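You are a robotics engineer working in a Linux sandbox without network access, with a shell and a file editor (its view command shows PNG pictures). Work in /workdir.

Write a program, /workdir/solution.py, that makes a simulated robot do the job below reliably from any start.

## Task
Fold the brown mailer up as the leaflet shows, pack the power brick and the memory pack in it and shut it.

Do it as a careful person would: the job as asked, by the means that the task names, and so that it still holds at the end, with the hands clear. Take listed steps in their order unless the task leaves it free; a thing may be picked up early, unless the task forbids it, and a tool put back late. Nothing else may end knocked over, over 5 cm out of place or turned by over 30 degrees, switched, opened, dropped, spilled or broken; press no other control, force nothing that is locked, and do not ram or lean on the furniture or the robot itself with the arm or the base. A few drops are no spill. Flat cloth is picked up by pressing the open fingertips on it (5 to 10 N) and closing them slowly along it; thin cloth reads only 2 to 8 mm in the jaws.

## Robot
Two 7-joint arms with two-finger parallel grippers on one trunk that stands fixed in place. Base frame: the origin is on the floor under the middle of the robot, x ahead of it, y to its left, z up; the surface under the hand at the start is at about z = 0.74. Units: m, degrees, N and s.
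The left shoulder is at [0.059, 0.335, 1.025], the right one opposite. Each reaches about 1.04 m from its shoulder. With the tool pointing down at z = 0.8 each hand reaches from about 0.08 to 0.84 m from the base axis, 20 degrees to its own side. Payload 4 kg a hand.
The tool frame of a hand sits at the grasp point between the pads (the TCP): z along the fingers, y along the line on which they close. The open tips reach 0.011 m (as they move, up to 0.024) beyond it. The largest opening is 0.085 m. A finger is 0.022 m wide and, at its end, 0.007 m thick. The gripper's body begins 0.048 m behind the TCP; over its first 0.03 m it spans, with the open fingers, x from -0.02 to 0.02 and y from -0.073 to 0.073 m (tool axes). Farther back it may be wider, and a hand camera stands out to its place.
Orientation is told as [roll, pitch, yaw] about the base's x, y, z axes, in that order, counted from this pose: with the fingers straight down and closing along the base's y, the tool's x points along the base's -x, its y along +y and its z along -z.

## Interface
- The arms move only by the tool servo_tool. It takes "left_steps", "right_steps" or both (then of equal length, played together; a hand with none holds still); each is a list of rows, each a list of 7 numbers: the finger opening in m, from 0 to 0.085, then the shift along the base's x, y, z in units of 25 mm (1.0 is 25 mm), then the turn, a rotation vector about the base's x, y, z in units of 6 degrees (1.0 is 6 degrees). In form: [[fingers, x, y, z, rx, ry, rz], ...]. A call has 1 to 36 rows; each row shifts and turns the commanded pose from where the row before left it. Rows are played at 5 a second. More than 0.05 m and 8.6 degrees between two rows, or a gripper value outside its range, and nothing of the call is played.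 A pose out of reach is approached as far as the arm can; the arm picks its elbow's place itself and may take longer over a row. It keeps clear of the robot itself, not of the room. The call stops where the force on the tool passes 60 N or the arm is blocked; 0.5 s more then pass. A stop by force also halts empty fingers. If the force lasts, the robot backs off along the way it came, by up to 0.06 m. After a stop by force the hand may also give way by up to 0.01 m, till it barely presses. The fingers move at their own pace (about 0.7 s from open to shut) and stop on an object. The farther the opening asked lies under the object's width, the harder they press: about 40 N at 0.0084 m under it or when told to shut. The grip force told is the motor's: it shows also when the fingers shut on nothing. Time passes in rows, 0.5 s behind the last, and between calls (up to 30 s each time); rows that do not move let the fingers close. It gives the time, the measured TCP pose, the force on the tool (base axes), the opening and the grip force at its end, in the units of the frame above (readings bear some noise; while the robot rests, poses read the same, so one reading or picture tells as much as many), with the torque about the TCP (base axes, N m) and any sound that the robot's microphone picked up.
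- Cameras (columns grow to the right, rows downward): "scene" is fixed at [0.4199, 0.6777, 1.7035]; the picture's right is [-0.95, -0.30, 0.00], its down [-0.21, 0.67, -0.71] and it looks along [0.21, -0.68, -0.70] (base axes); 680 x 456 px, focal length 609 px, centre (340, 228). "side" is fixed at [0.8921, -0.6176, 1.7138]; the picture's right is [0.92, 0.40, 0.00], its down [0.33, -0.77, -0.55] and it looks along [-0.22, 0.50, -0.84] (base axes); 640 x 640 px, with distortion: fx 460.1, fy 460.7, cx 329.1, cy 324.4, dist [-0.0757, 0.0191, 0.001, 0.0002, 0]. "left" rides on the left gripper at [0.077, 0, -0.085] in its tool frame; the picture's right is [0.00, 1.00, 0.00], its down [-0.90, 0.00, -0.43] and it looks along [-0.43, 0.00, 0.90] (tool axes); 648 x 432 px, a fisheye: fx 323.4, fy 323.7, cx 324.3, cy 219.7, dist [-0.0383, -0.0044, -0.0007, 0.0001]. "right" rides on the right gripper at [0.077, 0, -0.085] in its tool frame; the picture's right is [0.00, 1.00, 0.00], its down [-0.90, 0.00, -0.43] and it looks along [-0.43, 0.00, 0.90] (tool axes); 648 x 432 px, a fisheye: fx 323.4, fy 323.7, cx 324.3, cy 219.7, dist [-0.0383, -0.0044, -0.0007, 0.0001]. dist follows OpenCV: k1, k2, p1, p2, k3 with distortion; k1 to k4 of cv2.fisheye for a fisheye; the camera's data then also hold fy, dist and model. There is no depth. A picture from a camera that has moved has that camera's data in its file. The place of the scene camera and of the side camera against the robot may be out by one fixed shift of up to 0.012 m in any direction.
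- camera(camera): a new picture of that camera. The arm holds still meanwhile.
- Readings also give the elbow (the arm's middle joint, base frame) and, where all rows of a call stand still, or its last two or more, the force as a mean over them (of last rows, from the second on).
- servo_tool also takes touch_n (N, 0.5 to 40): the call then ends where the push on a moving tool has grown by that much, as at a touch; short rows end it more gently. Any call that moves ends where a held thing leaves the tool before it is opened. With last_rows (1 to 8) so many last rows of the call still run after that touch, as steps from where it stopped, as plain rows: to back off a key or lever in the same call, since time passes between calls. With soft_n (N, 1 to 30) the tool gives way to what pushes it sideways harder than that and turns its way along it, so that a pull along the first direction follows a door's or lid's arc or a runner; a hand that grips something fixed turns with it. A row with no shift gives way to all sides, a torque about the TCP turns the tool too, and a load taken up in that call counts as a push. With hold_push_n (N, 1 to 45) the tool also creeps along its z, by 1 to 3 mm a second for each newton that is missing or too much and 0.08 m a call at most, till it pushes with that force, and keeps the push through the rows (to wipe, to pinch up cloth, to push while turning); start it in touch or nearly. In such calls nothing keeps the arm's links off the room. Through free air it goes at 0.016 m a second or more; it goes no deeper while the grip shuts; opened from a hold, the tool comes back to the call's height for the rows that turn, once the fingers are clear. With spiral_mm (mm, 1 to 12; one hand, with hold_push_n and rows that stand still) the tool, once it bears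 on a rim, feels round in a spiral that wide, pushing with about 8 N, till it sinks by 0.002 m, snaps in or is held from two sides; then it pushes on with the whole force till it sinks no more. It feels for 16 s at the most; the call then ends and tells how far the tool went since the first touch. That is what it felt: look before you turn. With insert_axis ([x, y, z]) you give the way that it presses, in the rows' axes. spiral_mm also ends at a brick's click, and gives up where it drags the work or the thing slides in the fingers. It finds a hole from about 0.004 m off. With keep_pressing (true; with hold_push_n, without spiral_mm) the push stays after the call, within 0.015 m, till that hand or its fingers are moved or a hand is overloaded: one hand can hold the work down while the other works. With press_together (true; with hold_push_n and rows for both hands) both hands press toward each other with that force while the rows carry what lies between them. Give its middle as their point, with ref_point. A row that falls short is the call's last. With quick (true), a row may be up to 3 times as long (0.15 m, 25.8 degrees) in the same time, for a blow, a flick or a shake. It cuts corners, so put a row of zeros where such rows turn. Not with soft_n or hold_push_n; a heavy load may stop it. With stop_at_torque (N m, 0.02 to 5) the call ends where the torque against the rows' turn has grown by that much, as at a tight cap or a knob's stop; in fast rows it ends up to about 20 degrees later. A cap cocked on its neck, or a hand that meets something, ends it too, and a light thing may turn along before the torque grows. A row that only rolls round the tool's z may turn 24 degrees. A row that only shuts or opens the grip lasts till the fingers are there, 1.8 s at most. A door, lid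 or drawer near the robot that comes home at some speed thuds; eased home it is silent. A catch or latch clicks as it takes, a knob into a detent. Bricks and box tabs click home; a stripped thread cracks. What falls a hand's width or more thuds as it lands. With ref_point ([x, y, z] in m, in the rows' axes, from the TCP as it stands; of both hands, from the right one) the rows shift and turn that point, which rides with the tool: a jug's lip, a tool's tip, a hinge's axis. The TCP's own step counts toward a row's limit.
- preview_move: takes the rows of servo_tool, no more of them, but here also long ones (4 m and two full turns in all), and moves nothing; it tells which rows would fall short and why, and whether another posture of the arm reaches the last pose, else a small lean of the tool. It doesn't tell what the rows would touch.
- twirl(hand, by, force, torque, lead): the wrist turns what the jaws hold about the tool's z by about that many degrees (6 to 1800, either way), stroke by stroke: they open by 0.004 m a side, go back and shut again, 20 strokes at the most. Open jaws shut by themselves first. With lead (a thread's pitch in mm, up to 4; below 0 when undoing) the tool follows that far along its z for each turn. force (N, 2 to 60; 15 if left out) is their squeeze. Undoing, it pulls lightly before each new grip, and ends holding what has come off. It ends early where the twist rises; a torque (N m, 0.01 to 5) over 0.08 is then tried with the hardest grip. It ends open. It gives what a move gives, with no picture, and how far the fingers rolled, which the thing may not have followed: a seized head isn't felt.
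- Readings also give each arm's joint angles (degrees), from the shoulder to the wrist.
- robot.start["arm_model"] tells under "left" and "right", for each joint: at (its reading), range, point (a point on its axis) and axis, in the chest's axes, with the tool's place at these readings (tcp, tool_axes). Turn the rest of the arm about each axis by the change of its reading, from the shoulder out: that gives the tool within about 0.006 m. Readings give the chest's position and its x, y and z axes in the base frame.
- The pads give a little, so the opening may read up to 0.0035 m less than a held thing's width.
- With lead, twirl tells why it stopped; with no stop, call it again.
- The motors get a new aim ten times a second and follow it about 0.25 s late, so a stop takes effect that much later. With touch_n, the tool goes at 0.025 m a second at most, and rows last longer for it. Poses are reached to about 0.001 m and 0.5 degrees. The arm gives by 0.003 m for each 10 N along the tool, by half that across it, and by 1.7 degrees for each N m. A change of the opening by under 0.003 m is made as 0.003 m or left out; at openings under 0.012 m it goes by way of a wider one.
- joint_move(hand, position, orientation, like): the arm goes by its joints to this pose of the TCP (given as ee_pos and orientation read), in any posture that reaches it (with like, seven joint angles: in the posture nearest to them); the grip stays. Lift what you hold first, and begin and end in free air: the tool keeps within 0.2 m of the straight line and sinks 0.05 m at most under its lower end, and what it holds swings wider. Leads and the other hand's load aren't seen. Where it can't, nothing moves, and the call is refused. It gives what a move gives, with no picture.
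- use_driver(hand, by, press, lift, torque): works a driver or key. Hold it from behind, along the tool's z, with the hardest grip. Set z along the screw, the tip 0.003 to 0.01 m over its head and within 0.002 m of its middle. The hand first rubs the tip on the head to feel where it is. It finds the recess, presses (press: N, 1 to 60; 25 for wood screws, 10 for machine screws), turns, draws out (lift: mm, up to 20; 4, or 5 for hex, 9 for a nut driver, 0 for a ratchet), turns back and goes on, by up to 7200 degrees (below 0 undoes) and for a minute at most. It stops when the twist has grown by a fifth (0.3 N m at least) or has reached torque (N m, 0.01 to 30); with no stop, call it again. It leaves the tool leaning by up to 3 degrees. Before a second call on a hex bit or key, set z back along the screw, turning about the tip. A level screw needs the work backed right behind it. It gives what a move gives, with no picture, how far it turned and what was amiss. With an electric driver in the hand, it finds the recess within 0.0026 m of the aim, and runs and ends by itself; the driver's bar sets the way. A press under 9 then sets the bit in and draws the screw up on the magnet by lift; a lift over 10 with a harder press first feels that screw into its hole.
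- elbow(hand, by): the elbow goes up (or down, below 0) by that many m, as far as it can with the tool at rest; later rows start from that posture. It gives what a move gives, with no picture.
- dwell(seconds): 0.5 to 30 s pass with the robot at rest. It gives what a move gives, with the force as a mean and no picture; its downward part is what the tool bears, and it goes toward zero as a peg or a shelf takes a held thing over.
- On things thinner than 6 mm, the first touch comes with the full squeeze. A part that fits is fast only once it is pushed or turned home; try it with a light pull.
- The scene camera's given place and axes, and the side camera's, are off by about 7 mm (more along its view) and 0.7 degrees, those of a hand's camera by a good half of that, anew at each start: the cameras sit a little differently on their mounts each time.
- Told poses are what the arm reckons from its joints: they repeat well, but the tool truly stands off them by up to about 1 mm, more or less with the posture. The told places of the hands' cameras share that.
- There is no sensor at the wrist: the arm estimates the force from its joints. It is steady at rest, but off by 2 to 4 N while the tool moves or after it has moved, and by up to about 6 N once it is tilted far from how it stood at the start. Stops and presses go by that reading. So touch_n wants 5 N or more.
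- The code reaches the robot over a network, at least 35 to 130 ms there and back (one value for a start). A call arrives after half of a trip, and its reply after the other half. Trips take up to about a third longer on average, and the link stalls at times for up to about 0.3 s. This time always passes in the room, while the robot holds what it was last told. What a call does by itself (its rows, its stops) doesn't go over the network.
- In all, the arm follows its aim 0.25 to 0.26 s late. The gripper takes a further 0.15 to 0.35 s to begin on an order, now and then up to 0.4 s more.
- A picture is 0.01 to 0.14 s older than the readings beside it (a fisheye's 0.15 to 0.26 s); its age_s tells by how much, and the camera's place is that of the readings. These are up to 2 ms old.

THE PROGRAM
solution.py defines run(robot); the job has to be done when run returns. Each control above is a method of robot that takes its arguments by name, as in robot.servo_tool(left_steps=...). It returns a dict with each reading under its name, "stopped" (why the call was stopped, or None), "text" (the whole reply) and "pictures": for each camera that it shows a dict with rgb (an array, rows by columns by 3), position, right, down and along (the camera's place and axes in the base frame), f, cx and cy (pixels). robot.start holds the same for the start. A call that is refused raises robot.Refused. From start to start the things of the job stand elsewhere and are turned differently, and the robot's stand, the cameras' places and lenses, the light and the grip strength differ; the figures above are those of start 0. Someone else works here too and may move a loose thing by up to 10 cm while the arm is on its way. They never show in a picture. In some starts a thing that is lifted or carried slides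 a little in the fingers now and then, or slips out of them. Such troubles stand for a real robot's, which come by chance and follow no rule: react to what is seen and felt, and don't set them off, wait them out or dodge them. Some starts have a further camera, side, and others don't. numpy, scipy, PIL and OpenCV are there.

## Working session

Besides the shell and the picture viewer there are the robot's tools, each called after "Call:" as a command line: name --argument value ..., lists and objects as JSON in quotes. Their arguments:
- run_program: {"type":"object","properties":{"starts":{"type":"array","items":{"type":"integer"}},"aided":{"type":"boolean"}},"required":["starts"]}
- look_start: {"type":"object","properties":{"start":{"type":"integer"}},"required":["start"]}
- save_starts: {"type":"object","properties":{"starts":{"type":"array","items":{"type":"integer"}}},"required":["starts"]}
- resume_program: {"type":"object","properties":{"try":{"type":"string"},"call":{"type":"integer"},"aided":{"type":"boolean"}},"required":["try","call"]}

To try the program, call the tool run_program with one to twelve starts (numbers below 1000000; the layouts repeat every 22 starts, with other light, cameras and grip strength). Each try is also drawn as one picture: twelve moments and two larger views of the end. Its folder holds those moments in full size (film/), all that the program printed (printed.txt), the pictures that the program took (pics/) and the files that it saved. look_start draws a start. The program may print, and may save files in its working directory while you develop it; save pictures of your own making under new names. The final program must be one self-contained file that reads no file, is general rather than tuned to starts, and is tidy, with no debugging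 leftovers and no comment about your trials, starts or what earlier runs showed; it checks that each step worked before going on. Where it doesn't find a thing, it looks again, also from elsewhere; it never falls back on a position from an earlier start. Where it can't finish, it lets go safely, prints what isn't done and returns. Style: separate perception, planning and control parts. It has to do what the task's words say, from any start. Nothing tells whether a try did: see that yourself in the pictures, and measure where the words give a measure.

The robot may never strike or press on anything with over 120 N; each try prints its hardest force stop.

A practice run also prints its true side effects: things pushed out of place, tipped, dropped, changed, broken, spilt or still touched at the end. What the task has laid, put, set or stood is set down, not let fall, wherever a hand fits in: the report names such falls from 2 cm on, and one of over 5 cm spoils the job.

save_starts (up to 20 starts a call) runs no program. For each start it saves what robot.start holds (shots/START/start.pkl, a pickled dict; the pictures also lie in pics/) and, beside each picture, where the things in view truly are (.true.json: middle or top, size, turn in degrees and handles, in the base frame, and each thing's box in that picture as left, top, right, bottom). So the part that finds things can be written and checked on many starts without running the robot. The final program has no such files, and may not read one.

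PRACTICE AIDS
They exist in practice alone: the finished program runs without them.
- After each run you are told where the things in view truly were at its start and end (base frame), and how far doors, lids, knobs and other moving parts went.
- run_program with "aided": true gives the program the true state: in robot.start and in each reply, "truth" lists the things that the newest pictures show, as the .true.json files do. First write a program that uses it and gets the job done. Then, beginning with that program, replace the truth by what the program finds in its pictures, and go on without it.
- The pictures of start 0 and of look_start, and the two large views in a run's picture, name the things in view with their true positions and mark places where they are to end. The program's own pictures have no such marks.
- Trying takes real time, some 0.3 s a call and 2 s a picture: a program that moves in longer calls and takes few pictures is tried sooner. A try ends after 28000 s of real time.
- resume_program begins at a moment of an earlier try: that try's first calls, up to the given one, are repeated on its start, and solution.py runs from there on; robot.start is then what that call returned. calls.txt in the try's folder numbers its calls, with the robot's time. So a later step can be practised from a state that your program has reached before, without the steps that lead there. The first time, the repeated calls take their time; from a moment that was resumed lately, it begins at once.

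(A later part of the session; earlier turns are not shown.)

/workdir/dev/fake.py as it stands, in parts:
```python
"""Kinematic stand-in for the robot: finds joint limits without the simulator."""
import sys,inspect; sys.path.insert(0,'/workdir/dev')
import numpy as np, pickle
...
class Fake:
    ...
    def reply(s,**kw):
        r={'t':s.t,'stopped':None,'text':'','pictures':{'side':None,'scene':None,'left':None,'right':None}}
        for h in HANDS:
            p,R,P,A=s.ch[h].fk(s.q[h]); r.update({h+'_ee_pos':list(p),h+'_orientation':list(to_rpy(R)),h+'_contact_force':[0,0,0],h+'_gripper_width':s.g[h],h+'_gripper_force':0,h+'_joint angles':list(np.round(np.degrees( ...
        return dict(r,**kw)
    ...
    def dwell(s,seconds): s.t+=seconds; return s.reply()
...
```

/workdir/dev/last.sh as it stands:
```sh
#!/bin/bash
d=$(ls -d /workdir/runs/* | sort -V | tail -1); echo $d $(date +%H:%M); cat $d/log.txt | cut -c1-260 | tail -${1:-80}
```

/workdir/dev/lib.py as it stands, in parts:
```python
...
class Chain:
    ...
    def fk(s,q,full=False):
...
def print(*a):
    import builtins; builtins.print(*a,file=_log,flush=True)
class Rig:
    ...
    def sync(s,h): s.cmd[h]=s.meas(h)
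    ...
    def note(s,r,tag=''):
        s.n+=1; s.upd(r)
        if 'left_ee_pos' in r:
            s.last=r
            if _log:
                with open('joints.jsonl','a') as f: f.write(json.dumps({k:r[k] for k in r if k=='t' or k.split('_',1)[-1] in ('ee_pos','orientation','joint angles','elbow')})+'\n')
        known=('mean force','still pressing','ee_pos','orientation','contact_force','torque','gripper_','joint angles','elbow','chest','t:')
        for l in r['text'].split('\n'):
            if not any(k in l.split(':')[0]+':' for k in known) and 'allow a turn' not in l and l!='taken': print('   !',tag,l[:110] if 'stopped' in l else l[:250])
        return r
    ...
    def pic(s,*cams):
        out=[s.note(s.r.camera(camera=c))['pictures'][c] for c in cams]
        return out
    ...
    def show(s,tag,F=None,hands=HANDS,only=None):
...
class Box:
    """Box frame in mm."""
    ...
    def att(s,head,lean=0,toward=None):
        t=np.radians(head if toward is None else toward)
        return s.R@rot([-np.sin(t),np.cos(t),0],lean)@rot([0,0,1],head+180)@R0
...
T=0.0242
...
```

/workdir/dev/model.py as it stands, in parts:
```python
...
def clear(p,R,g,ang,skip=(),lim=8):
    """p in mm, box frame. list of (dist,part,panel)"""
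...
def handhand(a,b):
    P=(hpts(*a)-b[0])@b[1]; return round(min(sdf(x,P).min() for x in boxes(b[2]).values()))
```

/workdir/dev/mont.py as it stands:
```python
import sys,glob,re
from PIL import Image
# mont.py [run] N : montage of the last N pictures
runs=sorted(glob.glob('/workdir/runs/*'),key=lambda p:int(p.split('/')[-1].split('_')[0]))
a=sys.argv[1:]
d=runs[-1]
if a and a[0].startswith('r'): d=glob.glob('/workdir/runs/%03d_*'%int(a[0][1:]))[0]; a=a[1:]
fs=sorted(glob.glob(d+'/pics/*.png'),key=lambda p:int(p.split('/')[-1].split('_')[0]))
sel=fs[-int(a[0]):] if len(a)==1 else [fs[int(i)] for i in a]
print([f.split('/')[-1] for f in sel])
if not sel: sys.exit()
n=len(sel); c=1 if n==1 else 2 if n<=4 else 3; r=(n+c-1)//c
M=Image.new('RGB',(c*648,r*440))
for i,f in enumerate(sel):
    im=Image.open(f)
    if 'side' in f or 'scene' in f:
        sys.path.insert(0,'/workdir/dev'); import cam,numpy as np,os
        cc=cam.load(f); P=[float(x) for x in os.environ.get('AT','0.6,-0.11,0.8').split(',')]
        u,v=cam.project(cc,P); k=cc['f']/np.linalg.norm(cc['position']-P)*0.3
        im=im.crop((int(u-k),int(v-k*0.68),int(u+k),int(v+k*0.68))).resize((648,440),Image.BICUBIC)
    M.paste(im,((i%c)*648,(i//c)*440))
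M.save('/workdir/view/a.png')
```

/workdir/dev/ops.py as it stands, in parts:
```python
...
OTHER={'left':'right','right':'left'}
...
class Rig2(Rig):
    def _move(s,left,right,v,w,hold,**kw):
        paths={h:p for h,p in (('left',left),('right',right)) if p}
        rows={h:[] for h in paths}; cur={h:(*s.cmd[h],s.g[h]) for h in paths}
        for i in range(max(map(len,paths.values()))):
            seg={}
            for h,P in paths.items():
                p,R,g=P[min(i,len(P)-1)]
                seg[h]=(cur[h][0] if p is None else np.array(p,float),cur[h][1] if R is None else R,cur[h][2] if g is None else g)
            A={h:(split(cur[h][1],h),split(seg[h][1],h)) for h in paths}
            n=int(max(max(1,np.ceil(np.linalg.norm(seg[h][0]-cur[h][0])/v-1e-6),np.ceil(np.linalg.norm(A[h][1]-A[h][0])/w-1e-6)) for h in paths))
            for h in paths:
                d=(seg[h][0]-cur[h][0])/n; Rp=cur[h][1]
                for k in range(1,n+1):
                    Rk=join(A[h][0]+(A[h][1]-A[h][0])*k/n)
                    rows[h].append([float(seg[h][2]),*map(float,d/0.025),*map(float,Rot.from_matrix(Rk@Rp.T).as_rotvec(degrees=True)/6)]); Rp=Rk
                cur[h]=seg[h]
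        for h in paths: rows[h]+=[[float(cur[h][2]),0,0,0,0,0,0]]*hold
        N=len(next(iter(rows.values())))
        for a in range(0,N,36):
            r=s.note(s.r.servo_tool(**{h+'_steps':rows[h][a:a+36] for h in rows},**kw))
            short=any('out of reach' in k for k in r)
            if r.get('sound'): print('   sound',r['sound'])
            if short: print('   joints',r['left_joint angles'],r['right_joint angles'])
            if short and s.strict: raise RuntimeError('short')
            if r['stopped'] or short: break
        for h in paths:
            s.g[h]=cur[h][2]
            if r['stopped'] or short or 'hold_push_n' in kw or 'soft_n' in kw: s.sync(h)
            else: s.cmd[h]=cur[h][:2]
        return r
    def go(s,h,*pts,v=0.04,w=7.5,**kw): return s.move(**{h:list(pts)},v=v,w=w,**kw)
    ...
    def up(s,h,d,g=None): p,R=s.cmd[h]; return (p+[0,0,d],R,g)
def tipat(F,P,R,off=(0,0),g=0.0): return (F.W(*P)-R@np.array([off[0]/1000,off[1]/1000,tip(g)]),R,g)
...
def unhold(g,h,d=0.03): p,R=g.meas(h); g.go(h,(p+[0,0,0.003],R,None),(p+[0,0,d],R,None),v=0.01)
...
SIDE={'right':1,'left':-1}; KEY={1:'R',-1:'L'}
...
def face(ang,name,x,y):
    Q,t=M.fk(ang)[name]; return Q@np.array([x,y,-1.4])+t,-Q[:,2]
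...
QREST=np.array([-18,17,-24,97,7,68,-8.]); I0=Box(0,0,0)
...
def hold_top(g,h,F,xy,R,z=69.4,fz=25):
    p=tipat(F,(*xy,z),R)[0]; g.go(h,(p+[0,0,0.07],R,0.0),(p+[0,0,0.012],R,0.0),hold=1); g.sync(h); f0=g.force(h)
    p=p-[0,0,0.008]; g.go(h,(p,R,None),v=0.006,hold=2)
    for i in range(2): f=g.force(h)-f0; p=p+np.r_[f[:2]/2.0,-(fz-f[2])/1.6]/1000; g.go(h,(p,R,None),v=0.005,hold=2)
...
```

View /workdir/view/a.png

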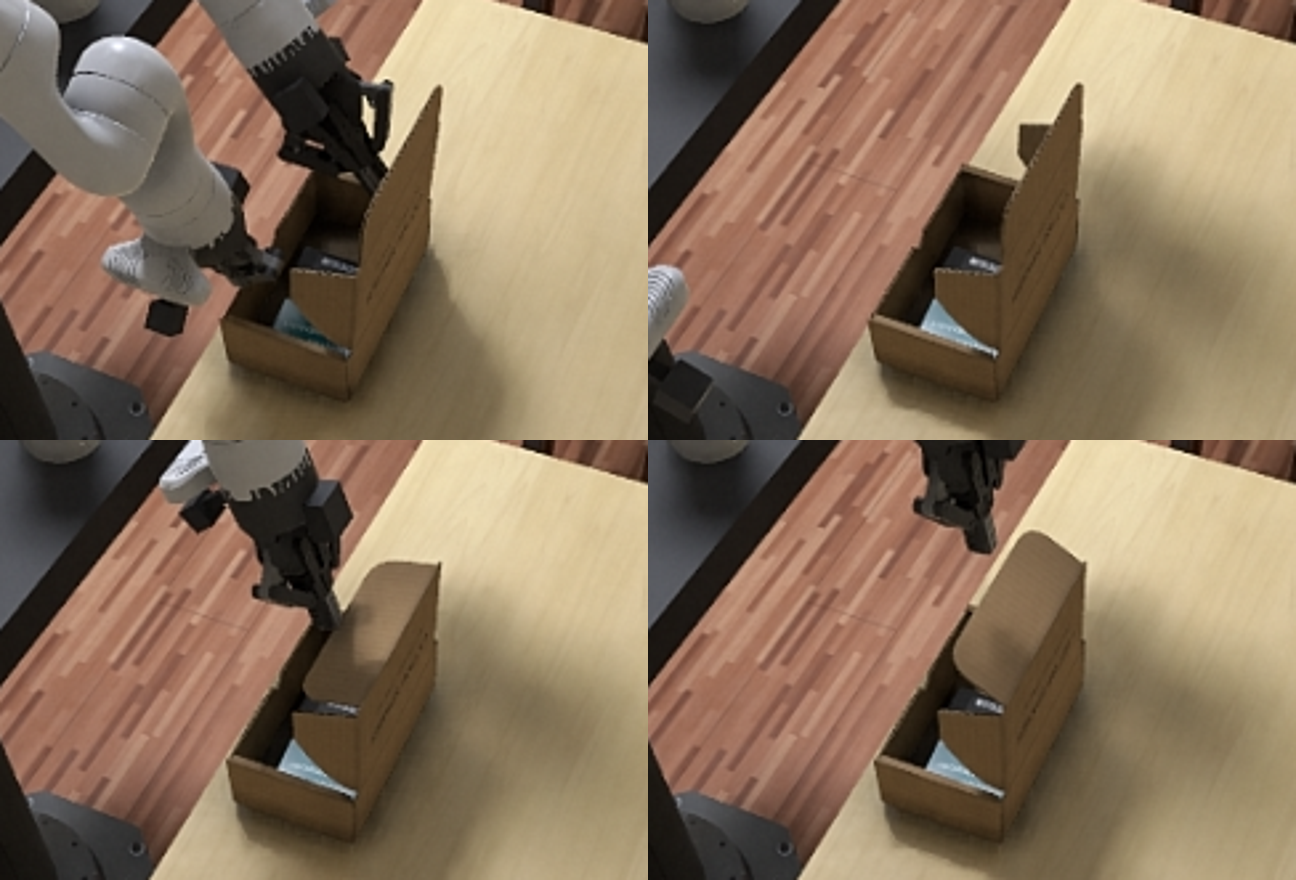

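```bash
cd /workdir; cat >> dev/ops.py <<'E'
def flap_pose(F,h,a,back=0,w=0.0,slant=40,cam=1,X=5,r=42):
    s=SIDE[h]; Q,t=M.fk({'back':90,'flap':a})['flap']; c,n=np.cos(np.radians(slant)),np.sin(np.radians(slant))
    z=-(Q@[s*n,c,0]); x=cam*(Q@[s*c,-n,0]); R=F.R@np.c_[x,np.cross(z,x),z]
    return tipat(F,Q@[s*X,249+r,0]+t-z*back,R)[:2]+(w,)
def flap2(g,F,h,top=108,cam=1):
    P=lambda a,b=0,w=0.0:flap_pose(F,h,a,b,w,cam=cam)
    g.go(h,P(12,110,.04),P(12,50,.04),hold=1); g.sync(h); g.go(h,P(8,0,.04),v=0.02); g.go(h,(None,None,0.0),hold=4); g.show('pinched',F,[h])
    for a in np.linspace(8,top,6)[1:]: g.go(h,P(a-13),P(a-7),P(a),hold=1); g.show(f'f{a:.0f}',F,[h])
    g.dwell(3); g.pic('side')
    g.go(h,*[P(a) for a in np.linspace(top,62,7)]); g.go(h,(None,None,0.035),hold=3); g.go(h,P(62,90,.035)); g.show('free',F,[h])
def close_path(F,h,X=0,w=54,r=36):
    s=SIDE[h]; out=[]
    def at(edge,lean):
        R=F.att(90-90*s,lean,270); u=np.array([0,np.cos(np.radians(lean)),np.sin(np.radians(lean))])
        return tipat(F,edge+u*w/2,R,g=w/1000)
    def P(lid,a,lean,gap=0):
        p,n=face({'back':90,'lid':lid,'flap':a},'flap',X,249+r); u=np.array([0,np.cos(np.radians(lean)),np.sin(np.radians(lean))])
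        return at(p+n*(gap+max(0,7*u@n)),lean)
    out=[(0,55,P(0,55,0,30)),(0,55,P(0,55,0,6))]+[(0,a,P(0,a,0)) for a in (60,75,90,105)]
    out+=[(l,a,P(l,a,np.interp(l,(10,68),(0,22)))) for l,a in ((6,110),(15,110),(25,110),(35,110),(45,110),(52,110),(58,110),(63,110),(68,108))]
    def B(Y,z,lean): return at(np.array([X,Y,z])-w*np.array([0,np.cos(np.radians(lean)),np.sin(np.radians(lean))]),lean)
    out+=[(72,104,B(-18,96,20)),(75,102,B(-30,94,16)),(82,96,B(-34,82,12)),(90,90,B(-36,68,8))]
    return out
def side_top(F,h): s=SIDE[h]; return F.att(90-90*s,24,90-90*s)
def close(g,F,h):
    s=SIDE[h]; o=OTHER[h]; R=side_top(F,o); P=close_path(F,h)
    p=tipat(F,(-s*109.6,-15,68.5),R)[0]; g.go(o,(p-R[:,2]*0.1,R,0.0),hold=1)
    hold_top(g,o,F,(-s*109.6,-15),R,z=68.5); g.show('held',F)
    p,R,w=P[0][2]; g.go(h,(p+F.R@[s*0.1,-0.05,0.03],R,w),P[0][2],P[1][2],hold=1); g.sync(h)
    for l,a,p in P[2:]:
        g.go(h,p,v=0.008,hold=1); g.show(f'l{l} f{a}',F,[h])
        if l in (58,68,90): g.pic('side')
    g.dwell(5); g.go(h,g.up(h,0.12),v=0.02); g.show('free',F); unhold(g,o,0.1); g.show('end',F); g.pic('side')
E
cat > /tmp/c.py <<'E'
import sys; sys.path.insert(0,'/workdir/dev')
from ops import *; from builtins import print; from fake import Fake
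F=Box(0.552,0.039,-90); ang=dict(front=90,back=90,**{k+s:90 for k in('fear','bear','outer','top','inner','wing') for s in 'LR'})
loc=lambda P:(F.R.T@(P[0]-F.c)*1000,F.R.T@P[1],P[2]*1000)
for cam in (1,-1):
    for a in (8,30,60,90,108): print(cam,a,M.clear(*loc(flap_pose(F,'right',a,cam=cam)),dict(ang,flap=a),skip=[('pad','flap')],lim=20))
    r=Fake(q=QREST); g=Rig2(r); g.show=lambda *a:None; flap2(g,F,'right',cam=cam); print(r.reply()['right_joint angles'])
H=loc(tipat(F,(-109.6,-15,68.5),side_top(F,'left')))
for l,a,P in close_path(F,'right'):
    A=dict(ang,lid=l,flap=a); print(l,a,M.clear(*loc(P),A,lim=10),'| H',M.clear(*H,A,lim=10),M.handhand(H,loc(P)))
r=Fake(q=QREST); g=Rig2(r); g.show=lambda *a:None; close(g,F,'right')
E
python3 /tmp/c.py | sed 's/np.int64//g'
```

```text
1 8 [(-1, 'dist', 'flap')]
1 30 [(-1, 'dist', 'flap')]
1 60 [(-1, 'dist', 'flap')]
1 90 [(-1, 'dist', 'flap')]
1 108 [(-1, 'dist', 'flap')]
   !  
   !  
   !  
   !  
  ## right err 0 margin 26(j4) q6 -28 post 0.34 arm 0.41 y 0.44 [-19  50 -67 119 -33 -28 -47] flap2:244
   !  
  ## right err 0 margin 15(j4) q6 -62 post 0.34 arm 0.43 y 0.44 [-14  64 -65 130  -8 -62 -46] flap2:244
   !  
  ## right err 0 margin 12(j4) q6 -86 post 0.34 arm 0.45 y 0.41 [ -7  78 -52 132  19 -86 -37] flap2:244
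   !  
  ## right err 0 margin 15(j4) q6 -98 post 0.34 arm 0.48 y 0.38 [ -4  88 -39 122  42 -98 -30] flap2:244
   !  
   !  
   !  
  ## right err 0 margin 12(j4) q6 -98 post 0.34 arm 0.42 y 0.44 [-16  60 -67 128 -15 -52 -47] flap2:246
   !  
  ## right err 0 margin 17(j4) q6 -52 post 0.34 arm 0.42 y 0.44 [-16  60 -67 128 -15 -52 -47] flap2:246
   !  
  ## right err 0 margin 4(j4) q6 -54 post 0.34 arm 0.47 y 0.48 [-26  52 -74 141 -16 -54 -51] flap2:246
   !  
[np.float64(-26.2), np.float64(52.1), np.float64(-74.3), np.float64(140.7), np.float64(-16.3), np.float64(-53.8), np.float64(-50.8)]
-1 8 [(-1, 'dist', 'flap')]
-1 30 [(-1, 'dist', 'flap')]
-1 60 [(-1, 'dist', 'flap')]
-1 90 [(-1, 'dist', 'flap')]
-1 108 [(-1, 'dist', 'flap')]
   !  
   !  
   !  
   !  
  ## right err 0 margin 26(j4) q6 -22 post 0.34 arm 0.41 y 0.39 [ -5  35 -41 119   9 -22  80] flap2:244
   !  
  ## right err 0 margin 14(j4) q6 -61 post 0.34 arm 0.43 y 0.34 [  7  44 -29 131   7 -61  95] flap2:244
   !  
  ## right err 0 margin 12(j4) q6 -95 post 0.34 arm 0.45 y 0.34 [ 14  61 -21 133  14 -95 109] flap2:244
   !  
  ## right err 0 margin 0(j6) q6 -117 post 0.34 arm 0.48 y 0.34 [  19   76  -12  123   24 -117  120] flap2:244
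   !  
   !  
   !  
  ## right err 0 margin 0(j6) q6 -117 post 0.34 arm 0.42 y 0.34 [  4  40 -32 128   7 -49  90] flap2:246
   !  
  ## right err 0 margin 17(j4) q6 -49 post 0.34 arm 0.42 y 0.34 [  4  40 -32 128   7 -49  90] flap2:246
   !  
  ## right err 0 margin 4(j4) q6 -51 post 0.34 arm 0.47 y 0.35 [ -5  30 -35 141  12 -51  85] flap2:246
   !  
[np.float64(-5.0), np.float64(29.6), np.float64(-34.8), np.float64(141.2), np.float64(12.3), np.float64(-51.5), np.float64(85.3)]
0 55 [] | H [(0, 'pad', 'outerL'), (0, 'pad', 'topL'), (3, 'pad', 'innerL'), (7, 'pad', 'fearL')] 110
0 55 [(6, 'pad', 'flap')] | H [(0, 'pad', 'outerL'), (0, 'pad', 'topL'), (3, 'pad', 'innerL'), (7, 'pad', 'fearL')] 99
0 60 [(1, 'pad', 'flap')] | H [(0, 'pad', 'outerL'), (0, 'pad', 'topL'), (3, 'pad', 'innerL'), (7, 'pad', 'fearL')] 96
0 75 [(1, 'pad', 'flap')] | H [(0, 'pad', 'outerL'), (0, 'pad', 'topL'), (3, 'pad', 'innerL'), (7, 'pad', 'fearL')] 94
0 90 [(0, 'pad', 'flap')] | H [(0, 'pad', 'outerL'), (0, 'pad', 'topL'), (3, 'pad', 'innerL'), (7, 'pad', 'fearL')] 92
0 105 [(0, 'pad', 'flap')] | H [(0, 'pad', 'outerL'), (0, 'pad', 'topL'), (3, 'pad', 'innerL'), (7, 'pad', 'fearL')] 87
6 110 [(0, 'pad', 'flap')] | H [(0, 'pad', 'outerL'), (0, 'pad', 'topL'), (3, 'pad', 'innerL'), (7, 'pad', 'fearL')] 81
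15 110 [(0, 'pad', 'flap')] | H [(0, 'pad', 'outerL'), (0, 'pad', 'topL'), (3, 'pad', 'innerL'), (7, 'pad', 'fearL')] 75
25 110 [(0, 'pad', 'flap')] | H [(0, 'pad', 'outerL'), (0, 'pad', 'topL'), (3, 'pad', 'innerL'), (7, 'pad', 'fearL')] 70
35 110 [(0, 'pad', 'flap')] | H [(0, 'pad', 'outerL'), (0, 'pad', 'topL'), (3, 'pad', 'innerL'), (6, 'pad', 'wingL'), (7, 'pad', 'fearL')] 64
45 110 [(0, 'pad', 'flap')] | H [(0, 'pad', 'outerL'), (0, 'pad', 'topL'), (3, 'pad', 'innerL'), (6, 'pad', 'wingL'), (7, 'pad', 'fearL')] 58
52 110 [(0, 'pad', 'flap'), (8, 'pad', 'lid')] | H [(0, 'pad', 'outerL'), (0, 'pad', 'topL'), (3, 'pad', 'innerL'), (6, 'pad', 'wingL'), (7, 'pad', 'fearL')] 55
58 110 [(0, 'pad', 'flap'), (6, 'pad', 'lid')] | H [(0, 'pad', 'outerL'), (0, 'pad', 'topL'), (3, 'pad', 'innerL'), (6, 'pad', 'wingL'), (7, 'pad', 'fearL')] 51
63 110 [(0, 'pad', 'flap'), (4, 'pad', 'lid')] | H [(0, 'pad', 'outerL'), (0, 'pad', 'topL'), (3, 'pad', 'innerL'), (6, 'pad', 'wingL'), (7, 'pad', 'fearL')] 49
68 108 [(0, 'pad', 'flap'), (2, 'pad', 'lid'), (5, 'pad', 'front')] | H [(0, 'pad', 'outerL'), (0, 'pad', 'topL'), (3, 'pad', 'innerL'), (6, 'pad', 'wingL'), (7, 'pad', 'fearL')] 49
72 104 [(0, 'pad', 'lid'), (10, 'pad', 'front')] | H [(0, 'pad', 'outerL'), (0, 'pad', 'topL'), (3, 'pad', 'innerL'), (6, 'pad', 'wingL'), (7, 'pad', 'fearL')] 53
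75 102 [(-1, 'pad', 'lid')] | H [(0, 'pad', 'outerL'), (0, 'pad', 'topL'), (3, 'pad', 'innerL'), (6, 'pad', 'wingL'), (7, 'pad', 'fearL')] 56
82 96 [(-2, 'pad', 'lid')] | H [(0, 'pad', 'outerL'), (0, 'pad', 'topL'), (3, 'pad', 'innerL'), (6, 'pad', 'wingL'), (7, 'pad', 'fearL'), (8, 'pad', 'lid')] 55
90 90 [(-3, 'pad', 'lid')] | H [(0, 'pad', 'outerL'), (0, 'pad', 'topL'), (3, 'pad', 'innerL'), (7, 'pad', 'fearL'), (7, 'pad', 'lid'), (7, 'pad', 'wingL')] 53
   !  
   !  
   !  
   !  
   !  
  ## right err 2 margin 4(j4) q6 69 post 0.31 arm 0.26 y 0.37 [  33   58    0   24    0   98 -123] close:265
   !  
   !  
   !  
   !  
   !  
   !  
   !  
   !  
   !  
   !  
   !  
   !  
   !  
   !  
   !  
   !  
   !  
   !  
   !  
   !  
   !  
   !  
   !  
   !  
   !  
```

```bash
cd /workdir; python3 - <<'E'
s=open('/workdir/dev/ops.py').read()
s=s.replace("slant=40,cam=1,X=5,r=42","slant=30,cam=1,X=10,r=40").replace("g.go(h,P(62,90,.035)); g.show('free',F,[h])","g.go(h,P(62,45,.035),P(30,60,.035)); g.show('free',F,[h])")
s=s.replace("(p+F.R@[s*0.1,-0.05,0.03],R,w),P[0][2],P[1][2]","(p+F.R@[s*0.05,-0.06,0.0],R,w),P[0][2],P[1][2]")
open('/workdir/dev/ops.py','w').write(s)
E
sed -i "s/and l!='taken'/and l not in('taken','')/" dev/lib.py
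python3 /tmp/c.py | grep '##' | head -8
cat > solution.py <<'E'
import sys; sys.path.insert(0,'/workdir/dev')
from ops import *
from lib import print
def run(robot):
    g=Rig2(robot); F=Box(0.551,0.040,-89.5)
    g.strict=False; g.show('start',F)
    flap2(g,F,'right'); g.pic('side'); print(g.last['right_joint angles'])
    close(g,F,'right')
E
sed -n 263,268p runs/046_start0/calls.txt
```

```text
  ## right err 0 margin 27(j4) q6 -20 post 0.34 arm 0.39 y 0.34 [ 11  29 -28 118 -18 -20 -86] flap2:244
  ## right err 0 margin 14(j4) q6 -63 post 0.34 arm 0.41 y 0.34 [ 19  40 -25 131 -13 -63 -82] flap2:244
  ## right err 0 margin 11(j4) q6 -102 post 0.32 arm 0.43 y 0.34 [  27   60  -17  133   -6 -102  -77] flap2:244
  ## right err 0 margin 1(j6) q6 -116 post 0.23 arm 0.36 y 0.33 [  58   80   23  123  -30 -115 -113] flap2:244
  ## right err 0 margin 2(j6) q6 -115 post 0.23 arm 0.40 y 0.33 [  53   33   23  130    7  -47 -121] flap2:246
  ## right err 0 margin 15(j4) q6 -47 post 0.25 arm 0.40 y 0.33 [  53   33   23  130    7  -47 -121] flap2:246
  ## right err 0 margin 9(j4) q6 -48 post 0.25 arm 0.41 y 0.42 [ -20   34  -68  102   48   27 -150] flap2:246
  ## right err 0 margin 26(j4) q6 -20 post 0.31 arm 0.39 y 0.34 [ 33  25   2 119  18 -20  52] flap2:244
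263 639.0 s servo_tool
264 642.0 s servo_tool
265 645.0 s servo_tool
266 645.1 s camera
267 652.1 s servo_tool
268 655.2 s servo_tool
```

Call:
resume_program --try "046_start0" --call 265 --aided true

```text
start 0: the program ran to its end; ended at 719 s after 44 calls; force stops 0; side effects: none; picture: runs/047_start0/film.png
truly, at the start (base frame, m): brown mailer middle [0.594, -0.115, 0.741], turned -87.0 degrees; power brick middle [0.768, 0.203, 0.752], turned 158.0 degrees; brown mailer inside top [0.598, -0.114, 0.743], turned -87.0 degrees; memory pack middle [0.815, -0.488, 0.749], turned 138.0 degrees; brown mailer right inner wall middle [0.604, -0.326, 0.741], turned to 0.0 degrees (shut 90.0, open 0.0); brown mailer right wall top middle [0.602, -0.289, 0.741], turned to 0.0 degrees (shut 90.0, open 0.0); brown mailer right front ear middle [0.506, -0.246, 0.741], turned to -0.0 degrees (shut 90.0, open 0.0); brown mailer right outer wall middle [0.6, -0.252, 0.741], turned to 0.0 degrees (shut 90.0, open 0.0); brown mailer right back ear middle [0.694, -0.238, 0.741], turned to 0.0 degrees (shut 90.0, open 0.0); brown mailer front wall middle [0.499, -0.119, 0.741], turned to 0.0 degrees (shut 90.0, open 0.0); brown mailer right lid wing middle [0.789, -0.223, 0.741], turned to 0.0 degrees (shut 90.0, open 0.0)
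truly, at the end (base frame, m): brown mailer middle [0.569, 0.04, 0.741], turned -90.0 degrees; power brick middle [0.571, 0.056, 0.755], turned 180.0 degrees; brown mailer inside top [0.573, 0.04, 0.743], turned -90.0 degrees; memory pack middle [0.579, -0.009, 0.752], turned -175.0 degrees; brown mailer tuck flap middle [0.501, 0.04, 0.873], turned to 43.6 degrees (shut 90.0, open 0.0); brown mailer left lid wing middle [0.565, 0.131, 0.823], turned to 92.4 degrees (shut 90.0, open 0.0); brown mailer left wall top middle [0.569, 0.14, 0.809], turned to 92.9 degrees (shut 90.0, open 0.0); brown mailer lid middle [0.581, 0.04, 0.844], turned to 54.0 degrees (shut 90.0, open 0.0); brown mailer left outer wall middle [0.569, 0.143, 0.776], turned to 89.6 degrees (shut 90.0, open 0.0); brown mailer left inner wall middle [0.569, 0.136, 0.776], turned to 86.5 degrees (shut 90.0, open 0.0); brown mailer front wall middle [0.508, 0.04, 0.775], turned to 90.7 degrees (shut 90.0, open 0.0); brown mailer right lid wing middle [0.566, -0.053, 0.823], turned to 88.9 degrees (shut 90.0, open 0.0); brown mailer right wall top middle [0.57, -0.06, 0.809], turned to 92.7 degrees (shut 90.0, open 0.0); brown mailer right inner wall middle [0.57, -0.056, 0.776], turned to 86.7 degrees (shut 90.0, open 0.0); brown mailer right outer wall middle [0.57, -0.064, 0.776], turned to 89.6 degrees (shut 90.0, open 0.0); brown mailer back wall middle [0.63, 0.04, 0.776], turned to 91.0 degrees (shut 90.0, open 0.0)
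truly, parts that move: brown mailer right inner wall turns from 90 (shut) to 0 (open) degrees: 0 at the start, 0 to 86.7 on the way, 86.7 at the end; brown mailer right wall top turns from 90 (shut) to 0 (open) degrees: 0 at the start, 0 to 92.9 on the way, 92.7 at the end; brown mailer right front ear turns from 90 (shut) to 0 (open) degrees: -0 at the start, -0 to -0 on the way, -0 at the end; brown mailer right outer wall turns from 90 (shut) to 0 (open) degrees: 0 at the start, 0 to 89.6 on the way, 89.6 at the end; brown mailer right back ear turns from 90 (shut) to 0 (open) degrees: 0 at the start, 0 to 89.6 on the way, 89.6 at the end; brown mailer front wall turns from 90 (shut) to 0 (open) degrees: 0 at the start, 0 to 91.1 on the way, 90.7 at the end; brown mailer right lid wing turns from 90 (shut) to 0 (open) degrees: 0 at the start, 0 to 89 on the way, 88.9 at the end; brown mailer left lid wing turns from 90 (shut) to 0 (open) degrees: -0.4 at the start, -0.4 to 159.3 on the way, 92.4 at the end
```

```bash
cd /workdir; dev/last.sh | sed -E 's/ (L|R)(BE|FE|IW|OW|WT)=[0-9]+//g'; AT=0.55,0.04,0.86 python3 dev/mont.py 6; tail -3 runs/047_start0/calls.txt
```

```text
/workdir/runs/047_start0 03:10
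[0] 645s start: L(-290.3,-87.6,260.2) f(2,-0,1) g0 R(369.8,-94.8,260.3) f(-1,0,-0) g0 M(0,0,1;-89,0) FW=91 LLW=93 RLW=88
[3] 652s pinched: R(22.4,52.9,249.3) f(-0,0,1) g3 M(0,3,2;-90,0) BW=90 FW=91 LLW=92 lid=2 RLW=88 TF=6
[4] 654s f28: R(22.8,32.7,243.4) f(-2,-0,2) g3 M(0,28,3;-89,2) BW=91 FW=91 LLW=92 lid=10 RLW=88 TF=14
[5] 656s f48: R(23.2,16.3,230.2) f(-0,2,2) g3 M(0,36,4;-89,2) BW=91 FW=91 LLW=92 lid=13 RLW=88 TF=31
[6] 657s f68: R(22.0,5.0,211.9) f(1,0,3) g3 M(0,36,3;-89,2) BW=91 FW=90 LLW=92 lid=13 RLW=88 TF=51
[7] 659s f88: R(22.3,0.6,192.2) f(-1,1,2) g3 M(0,36,4;-90,2) BW=91 FW=90 LLW=92 lid=12 RLW=88 TF=72
[8] 661s f108: R(21.7,3.6,170.7) f(-2,0,1) g3 M(-1,36,4;-89,2) BW=91 FW=90 LLW=92 lid=12 RLW=88 TF=92
[13] 672s free: R(53.0,5.5,288.0) f(-1,-1,2) g35 M(0,18,1;-90,0) BW=91 FW=90 LLW=92 lid=2 RLW=88 TF=52
[-20.4, 34.1, -67.6, 102.2, 46.1, 26.6, -148.0]
[19] 682s held: L(-119.6,-14.4,88.7) f(1,-1,24) g0 R(52.6,4.9,287.7) f(-2,-1,2) g35 M(0,18,1;-90,0) BW=91 FW=90 LLW=92 lid=2 RLW=88 TF=52
[21] 687s l0 f60: R(0.2,59.7,232.0) f(-0,1,4) g54 M(0,19,1;-90,0) BW=91 FW=90 LLW=92 lid=3 RLW=88 TF=60
[22] 688s l0 f75: R(-0.0,54.1,222.4) f(0,-0,3) g54 M(0,19,1;-90,0) BW=91 FW=90 LLW=92 lid=4 RLW=88 TF=70
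[23] 689s l0 f90: R(-0.0,52.1,211.7) f(-1,-1,5) g54 M(0,19,1;-90,0) BW=91 FW=90 LLW=92 lid=5 RLW=88 TF=82
[24] 690s l0 f105: R(0.1,52.8,203.3) f(0,-2,6) g54 M(0,19,1;-90,0) BW=91 FW=90 LLW=92 lid=4 RLW=88 TF=93
[25] 691s l6 f110: R(-0.0,42.1,195.6) f(0,0,5) g54 M(0,19,1;-90,0) BW=91 FW=90 LLW=92 lid=10 RLW=88 TF=96
[26] 693s l15 f110: R(0.0,25.8,188.1) f(-0,2,3) g54 M(0,19,1;-90,0) BW=91 FW=90 LLW=92 lid=16 RLW=88 TF=94
[27] 694s l25 f110: R(-0.2,9.0,177.4) f(0,2,4) g54 M(0,19,1;-90,0) BW=91 FW=90 LLW=92 lid=23 RLW=88 TF=94
[28] 696s l35 f110: R(-0.2,-5.9,165.1) f(0,-1,4) g55 M(0,19,1;-90,0) BW=91 FW=90 LLW=92 lid=33 RLW=88 TF=90
[29] 697s l45 f110: R(-0.2,-18.6,148.8) f(1,1,5) g55 M(0,19,1;-90,0) BW=91 FW=90 LLW=92 lid=44 RLW=88 TF=87
[30] 698s l52 f110: R(-0.5,-25.5,137.4) f(-1,-1,4) g55 M(0,19,1;-90,0) BW=91 FW=90 LLW=92 lid=52 RLW=88 TF=84
[31] 700s l58 f110: R(-0.9,-30.2,126.7) f(0,-2,4) g54 M(0,19,1;-90,0) BW=91 FW=90 LLW=92 lid=58 RLW=88 TF=82
[33] 701s l63 f110: R(-1.0,-33.0,117.9) f(-0,-1,4) g55 M(0,19,1;-90,0) BW=91 FW=90 LLW=92 lid=63 RLW=89 TF=81
[34] 702s l68 f108: R(-0.6,-36.5,108.7) f(-0,-0,4) g54 M(0,19,1;-90,0) BW=91 FW=90 LLW=92 lid=69 RLW=89 TF=77
[36] 704s l72 f104: R(-0.2,-50.3,106.6) f(-1,2,3) g54 M(0,19,1;-90,0) BW=91 FW=90 LLW=92 lid=73 RLW=89 TF=55
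[37] 705s l75 f102: R(-1.3,-61.8,107.4) f(-1,0,3) g54 M(0,19,1;-90,0) BW=91 FW=90 LLW=92 lid=76 RLW=89 TF=54
[38] 706s l82 f96: R(-0.8,-64.1,96.9) f(-1,0,2) g54 M(0,19,1;-90,0) BW=91 FW=90 LLW=92 lid=82 RLW=89 TF=54
[39] 707s l90 f90: R(-1.2,-64.2,89.8) f(2,-1,8) g55 M(0,18,1;-90,0) BW=91 FW=91 LLW=92 lid=87 RLW=89 TF=46
[42] 715s free: L(-120.9,-14.2,88.2) f(-1,-0,22) g0 R(-0.3,-64.7,204.2) f(-0,-1,1) g54 M(0,18,1;-90,0) BW=91 FW=91 LLW=92 lid=54 RLW=89 TF=44
[43] 718s end: L(-120.9,-13.5,188.6) f(1,-0,-2) g0 R(-0.4,-64.5,204.2) f(-1,-1,1) g54 M(0,18,1;-90,0) BW=91 FW=91 LLW=92 lid=54 RLW=89 TF=44
['333_side.png', '338_side.png', '356_side.png', '359_side.png', '365_side.png', '369_side.png']
307 715.4 s servo_tool
308 718.4 s servo_tool
309 718.5 s camera
```

View /workdir/view/a.png

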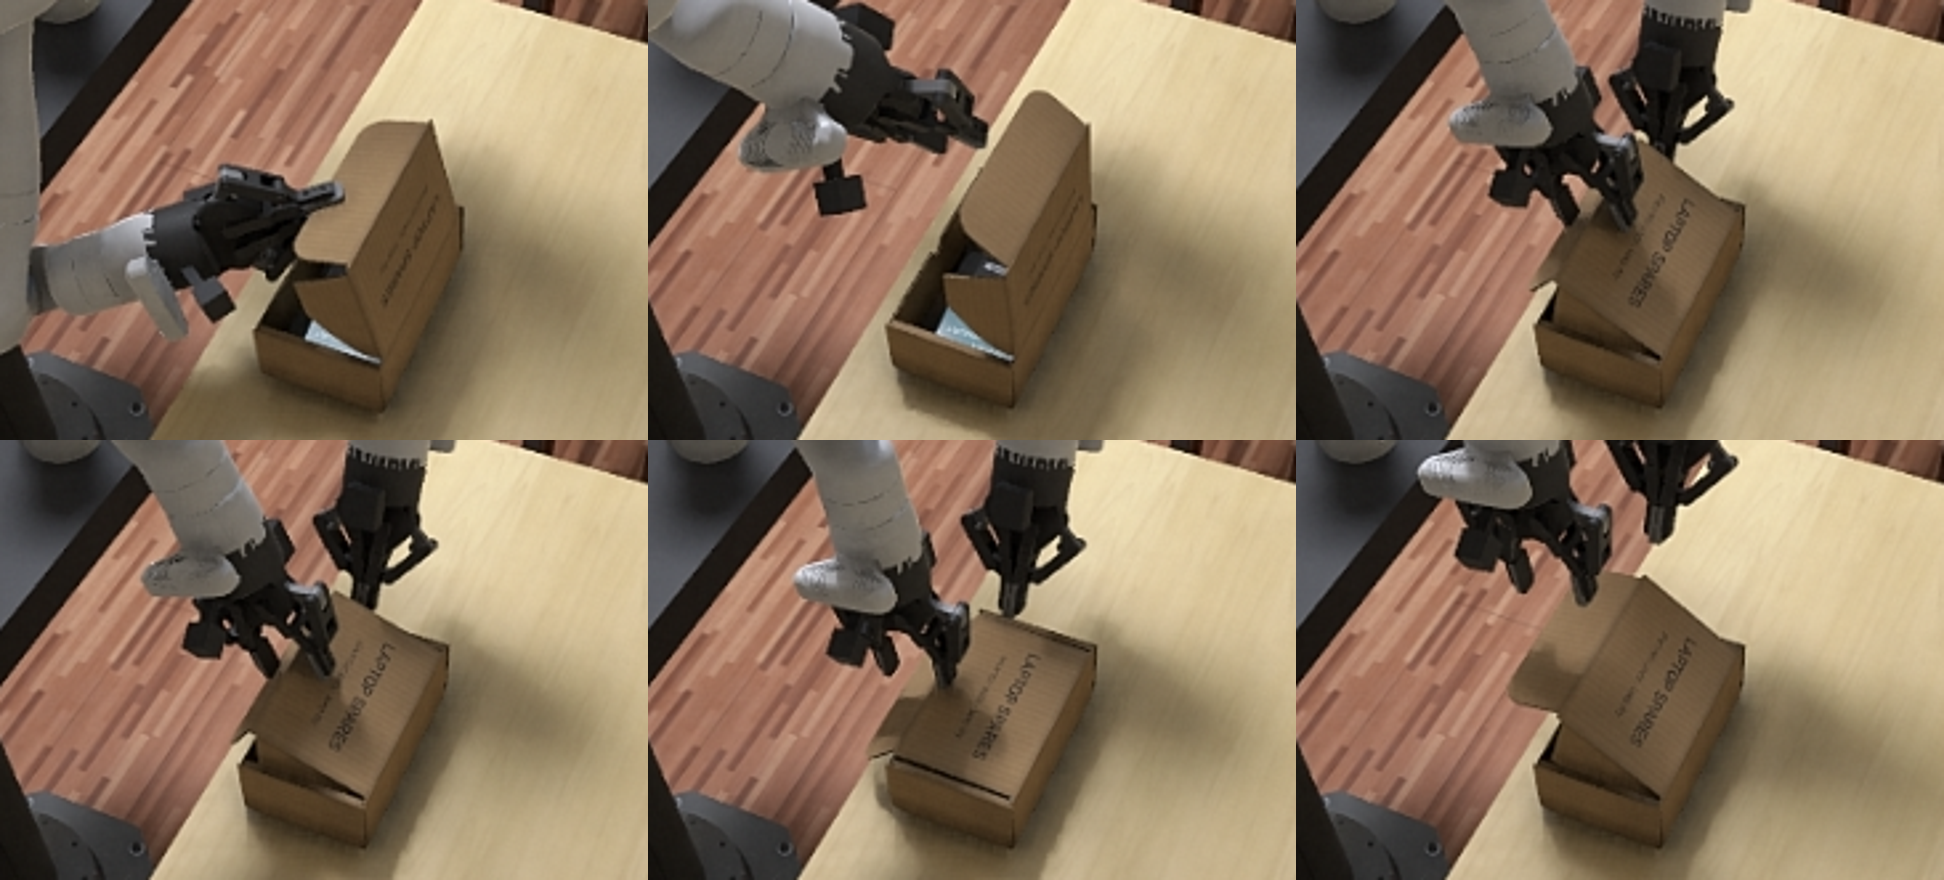

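```bash
cd /workdir; cat >> dev/ops.py <<'E'
def flap3_path(F,h,top=109,X=5,r=42):
    s=SIDE[h]
    def P(a,lean,w,back=0,ww=None):
        """the rear finger's inner tip edge on the flap's outer face"""
        p,n=face({'back':90,'flap':a},'flap',s*X,249+r); u=np.array([0,np.cos(np.radians(lean)),np.sin(np.radians(lean))]); R=F.att(90-90*s,lean,270)
        return tipat(F,p-u*w/2-F.R.T@R[:,2]*back,R,g=w/1000)[:2]+(w/1000 if ww is None else ww,)
    mid=lambda a,back,w:P(a,a,2.8,back,w)
    return dict(near=[mid(22,70,.05),mid(12,35,.05)],on=[mid(6,0,.05)],turn=[mid(a,0,0.0) for a in np.linspace(6,62,9)],
      open=[P(62,62,w) for w in (12,12,12,20,20,28,28,36,36)],press=[P(a,l,36) for a,l in ((62,50),(64,40),(68,30),(75,24),(83,20),(92,20),(100,20),(top,20))],
      off=[P(a,20,36) for a in (98,86,74,62)]+[P(55,20,36,30)])
def flap3(g,F,h):
    P=flap3_path(F,h)
    g.go(h,*P['near'],hold=1); g.sync(h); g.go(h,*P['on'],v=0.02); g.go(h,(None,None,0.0),hold=4); g.show('pinched',F,[h])
    g.go(h,*P['turn'],hold=1); g.show('turned',F,[h]); g.go(h,*P['open'],hold=1); g.show('open',F,[h]); print(g.last[h+'_joint angles'])
    for p in P['press']: g.go(h,p,v=0.008,hold=1); g.show('press',F,[h])
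    g.dwell(3); g.pic('side'); g.go(h,*P['off'],v=0.012); g.show('free',F,[h])
def finish(g,F,h):
    s=SIDE[h]; o=OTHER[h]; R=side_top(F,o); P=close_path(F,h)
    p=tipat(F,(-s*109.6,-15,68.5),R)[0]; g.go(o,(p-R[:,2]*0.1,R,0.0),hold=1)
    hold_top(g,o,F,(-s*109.6,-15),R,z=68.5); g.show('held',F)
    flap3(g,F,h)
    g.go(h,P[0][2],hold=2); g.go(h,P[1][2],hold=1); g.sync(h)
    for l,a,p in P[2:]:
        g.go(h,p,v=0.008,hold=1); g.show(f'l{l} f{a}',F,[h])
        if l in (58,68,90): g.pic('side')
    g.dwell(5); g.go(h,g.up(h,0.12),v=0.02); g.show('free',F); unhold(g,o,0.1); g.show('end',F); g.pic('side')
E
cat > /tmp/c.py <<'E'
import sys; sys.path.insert(0,'/workdir/dev')
from ops import *; from builtins import print; from fake import Fake
F=Box(0.552,0.039,-90)
r=Fake(q=QREST); g=Rig2(r); g.show=lambda *a:None; finish(g,F,'right')
E
python3 /tmp/c.py
cat > solution.py <<'E'
import sys; sys.path.insert(0,'/workdir/dev')
from ops import *
from lib import print
def run(robot):
    g=Rig2(robot); F=Box(0.551,0.040,-89.5)
    g.strict=False; g.show('start',F)
    finish(g,F,'right')
E
```

```text
  ## right err 0 margin 3(j7) q6 3 post 0.02 arm 0.24 y 0.33 [ 100   56   70  111   19    3 -172] flap3:283<finish:290
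  ## right err 0 margin 2(j7) q6 1 post 0.02 arm 0.23 y 0.33 [ 101   58   70  112   18    1 -173] flap3:283<finish:290
[np.float64(101.1), np.float64(58.0), np.float64(70.1), np.float64(112.1), np.float64(18.1), np.float64(1.1), np.float64(-173.1)]
  ## right err 0 margin 6(j7) q6 7 post 0.03 arm 0.24 y 0.33 [  90   42   54  106   23   14 -165] flap3:284<finish:290
  ## right err 0 margin 15(j7) q6 20 post 0.12 arm 0.24 y 0.33 [  76   34   38   98   19   27 -154] flap3:284<finish:290
  ## right err 2 margin 3(j4) q6 70 post 0.28 arm 0.27 y 0.33 [  34   65   22    5  -21  110 -122] finish:291
```

Call:
resume_program --try "046_start0" --call 265 --aided true

```text
start 0: the program ran to its end; ended at 728 s after 50 calls; force stops 0; side effects: none; picture: runs/048_start0/film.png
truly, at the start (base frame, m): brown mailer middle [0.594, -0.115, 0.741], turned -87.0 degrees; power brick middle [0.768, 0.203, 0.752], turned 158.0 degrees; brown mailer inside top [0.598, -0.114, 0.743], turned -87.0 degrees; memory pack middle [0.815, -0.488, 0.749], turned 138.0 degrees; brown mailer right inner wall middle [0.604, -0.326, 0.741], turned to 0.0 degrees (shut 90.0, open 0.0); brown mailer right wall top middle [0.602, -0.289, 0.741], turned to 0.0 degrees (shut 90.0, open 0.0); brown mailer right front ear middle [0.506, -0.246, 0.741], turned to -0.0 degrees (shut 90.0, open 0.0); brown mailer right outer wall middle [0.6, -0.252, 0.741], turned to 0.0 degrees (shut 90.0, open 0.0); brown mailer right back ear middle [0.694, -0.238, 0.741], turned to 0.0 degrees (shut 90.0, open 0.0); brown mailer front wall middle [0.499, -0.119, 0.741], turned to 0.0 degrees (shut 90.0, open 0.0); brown mailer right lid wing middle [0.789, -0.223, 0.741], turned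 to 0.0 degrees (shut 90.0, open 0.0)
truly, at the end (base frame, m): brown mailer middle [0.561, 0.037, 0.741], turned -90.0 degrees; power brick middle [0.566, 0.052, 0.755], turned -179.0 degrees; brown mailer inside top [0.565, 0.037, 0.743], turned -90.0 degrees; memory pack middle [0.574, -0.013, 0.752], turned -174.0 degrees; brown mailer tuck flap middle [0.501, 0.037, 0.898], turned to -13.7 degrees (shut 90.0, open 0.0); brown mailer left lid wing middle [0.556, 0.128, 0.822], turned to 92.4 degrees (shut 90.0, open 0.0); brown mailer left wall top middle [0.561, 0.137, 0.809], turned to 92.1 degrees (shut 90.0, open 0.0); brown mailer lid middle [0.571, 0.037, 0.843], turned to 55.2 degrees (shut 90.0, open 0.0); brown mailer left outer wall middle [0.56, 0.141, 0.776], turned to 89.6 degrees (shut 90.0, open 0.0); brown mailer front wall middle [0.5, 0.037, 0.775], turned to 90.5 degrees (shut 90.0, open 0.0); brown mailer right lid wing middle [0.557, -0.055, 0.822], turned to 88.9 degrees (shut 90.0, open 0.0); brown mailer right wall top middle [0.562, -0.063, 0.809], turned to 91.9 degrees (shut 90.0, open 0.0); brown mailer right inner wall middle [0.562, -0.059, 0.776], turned to 87.4 degrees (shut 90.0, open 0.0); brown mailer right outer wall middle [0.562, -0.066, 0.776], turned to 89.6 degrees (shut 90.0, open 0.0); brown mailer back wall middle [0.622, 0.037, 0.776], turned to 91.1 degrees (shut 90.0, open 0.0)
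truly, parts that move: brown mailer right inner wall turns from 90 (shut) to 0 (open) degrees: 0 at the start, 0 to 87.4 on the way, 87.4 at the end; brown mailer right wall top turns from 90 (shut) to 0 (open) degrees: 0 at the start, 0 to 92.8 on the way, 91.9 at the end; brown mailer right front ear turns from 90 (shut) to 0 (open) degrees: -0 at the start, -0 to -0 on the way, -0 at the end; brown mailer right outer wall turns from 90 (shut) to 0 (open) degrees: 0 at the start, 0 to 89.6 on the way, 89.6 at the end; brown mailer right back ear turns from 90 (shut) to 0 (open) degrees: 0 at the start, 0 to 0 on the way, 0 at the end; brown mailer front wall turns from 90 (shut) to 0 (open) degrees: 0 at the start, 0 to 90.6 on the way, 90.5 at the end; brown mailer right lid wing turns from 90 (shut) to 0 (open) degrees: 0 at the start, 0 to 89.1 on the way, 88.9 at the end; brown mailer left lid wing turns from 90 (shut) to 0 (open) degrees: 92.6 at the start, 92.4 to 92.6 on the way, 92.4 at the end
```

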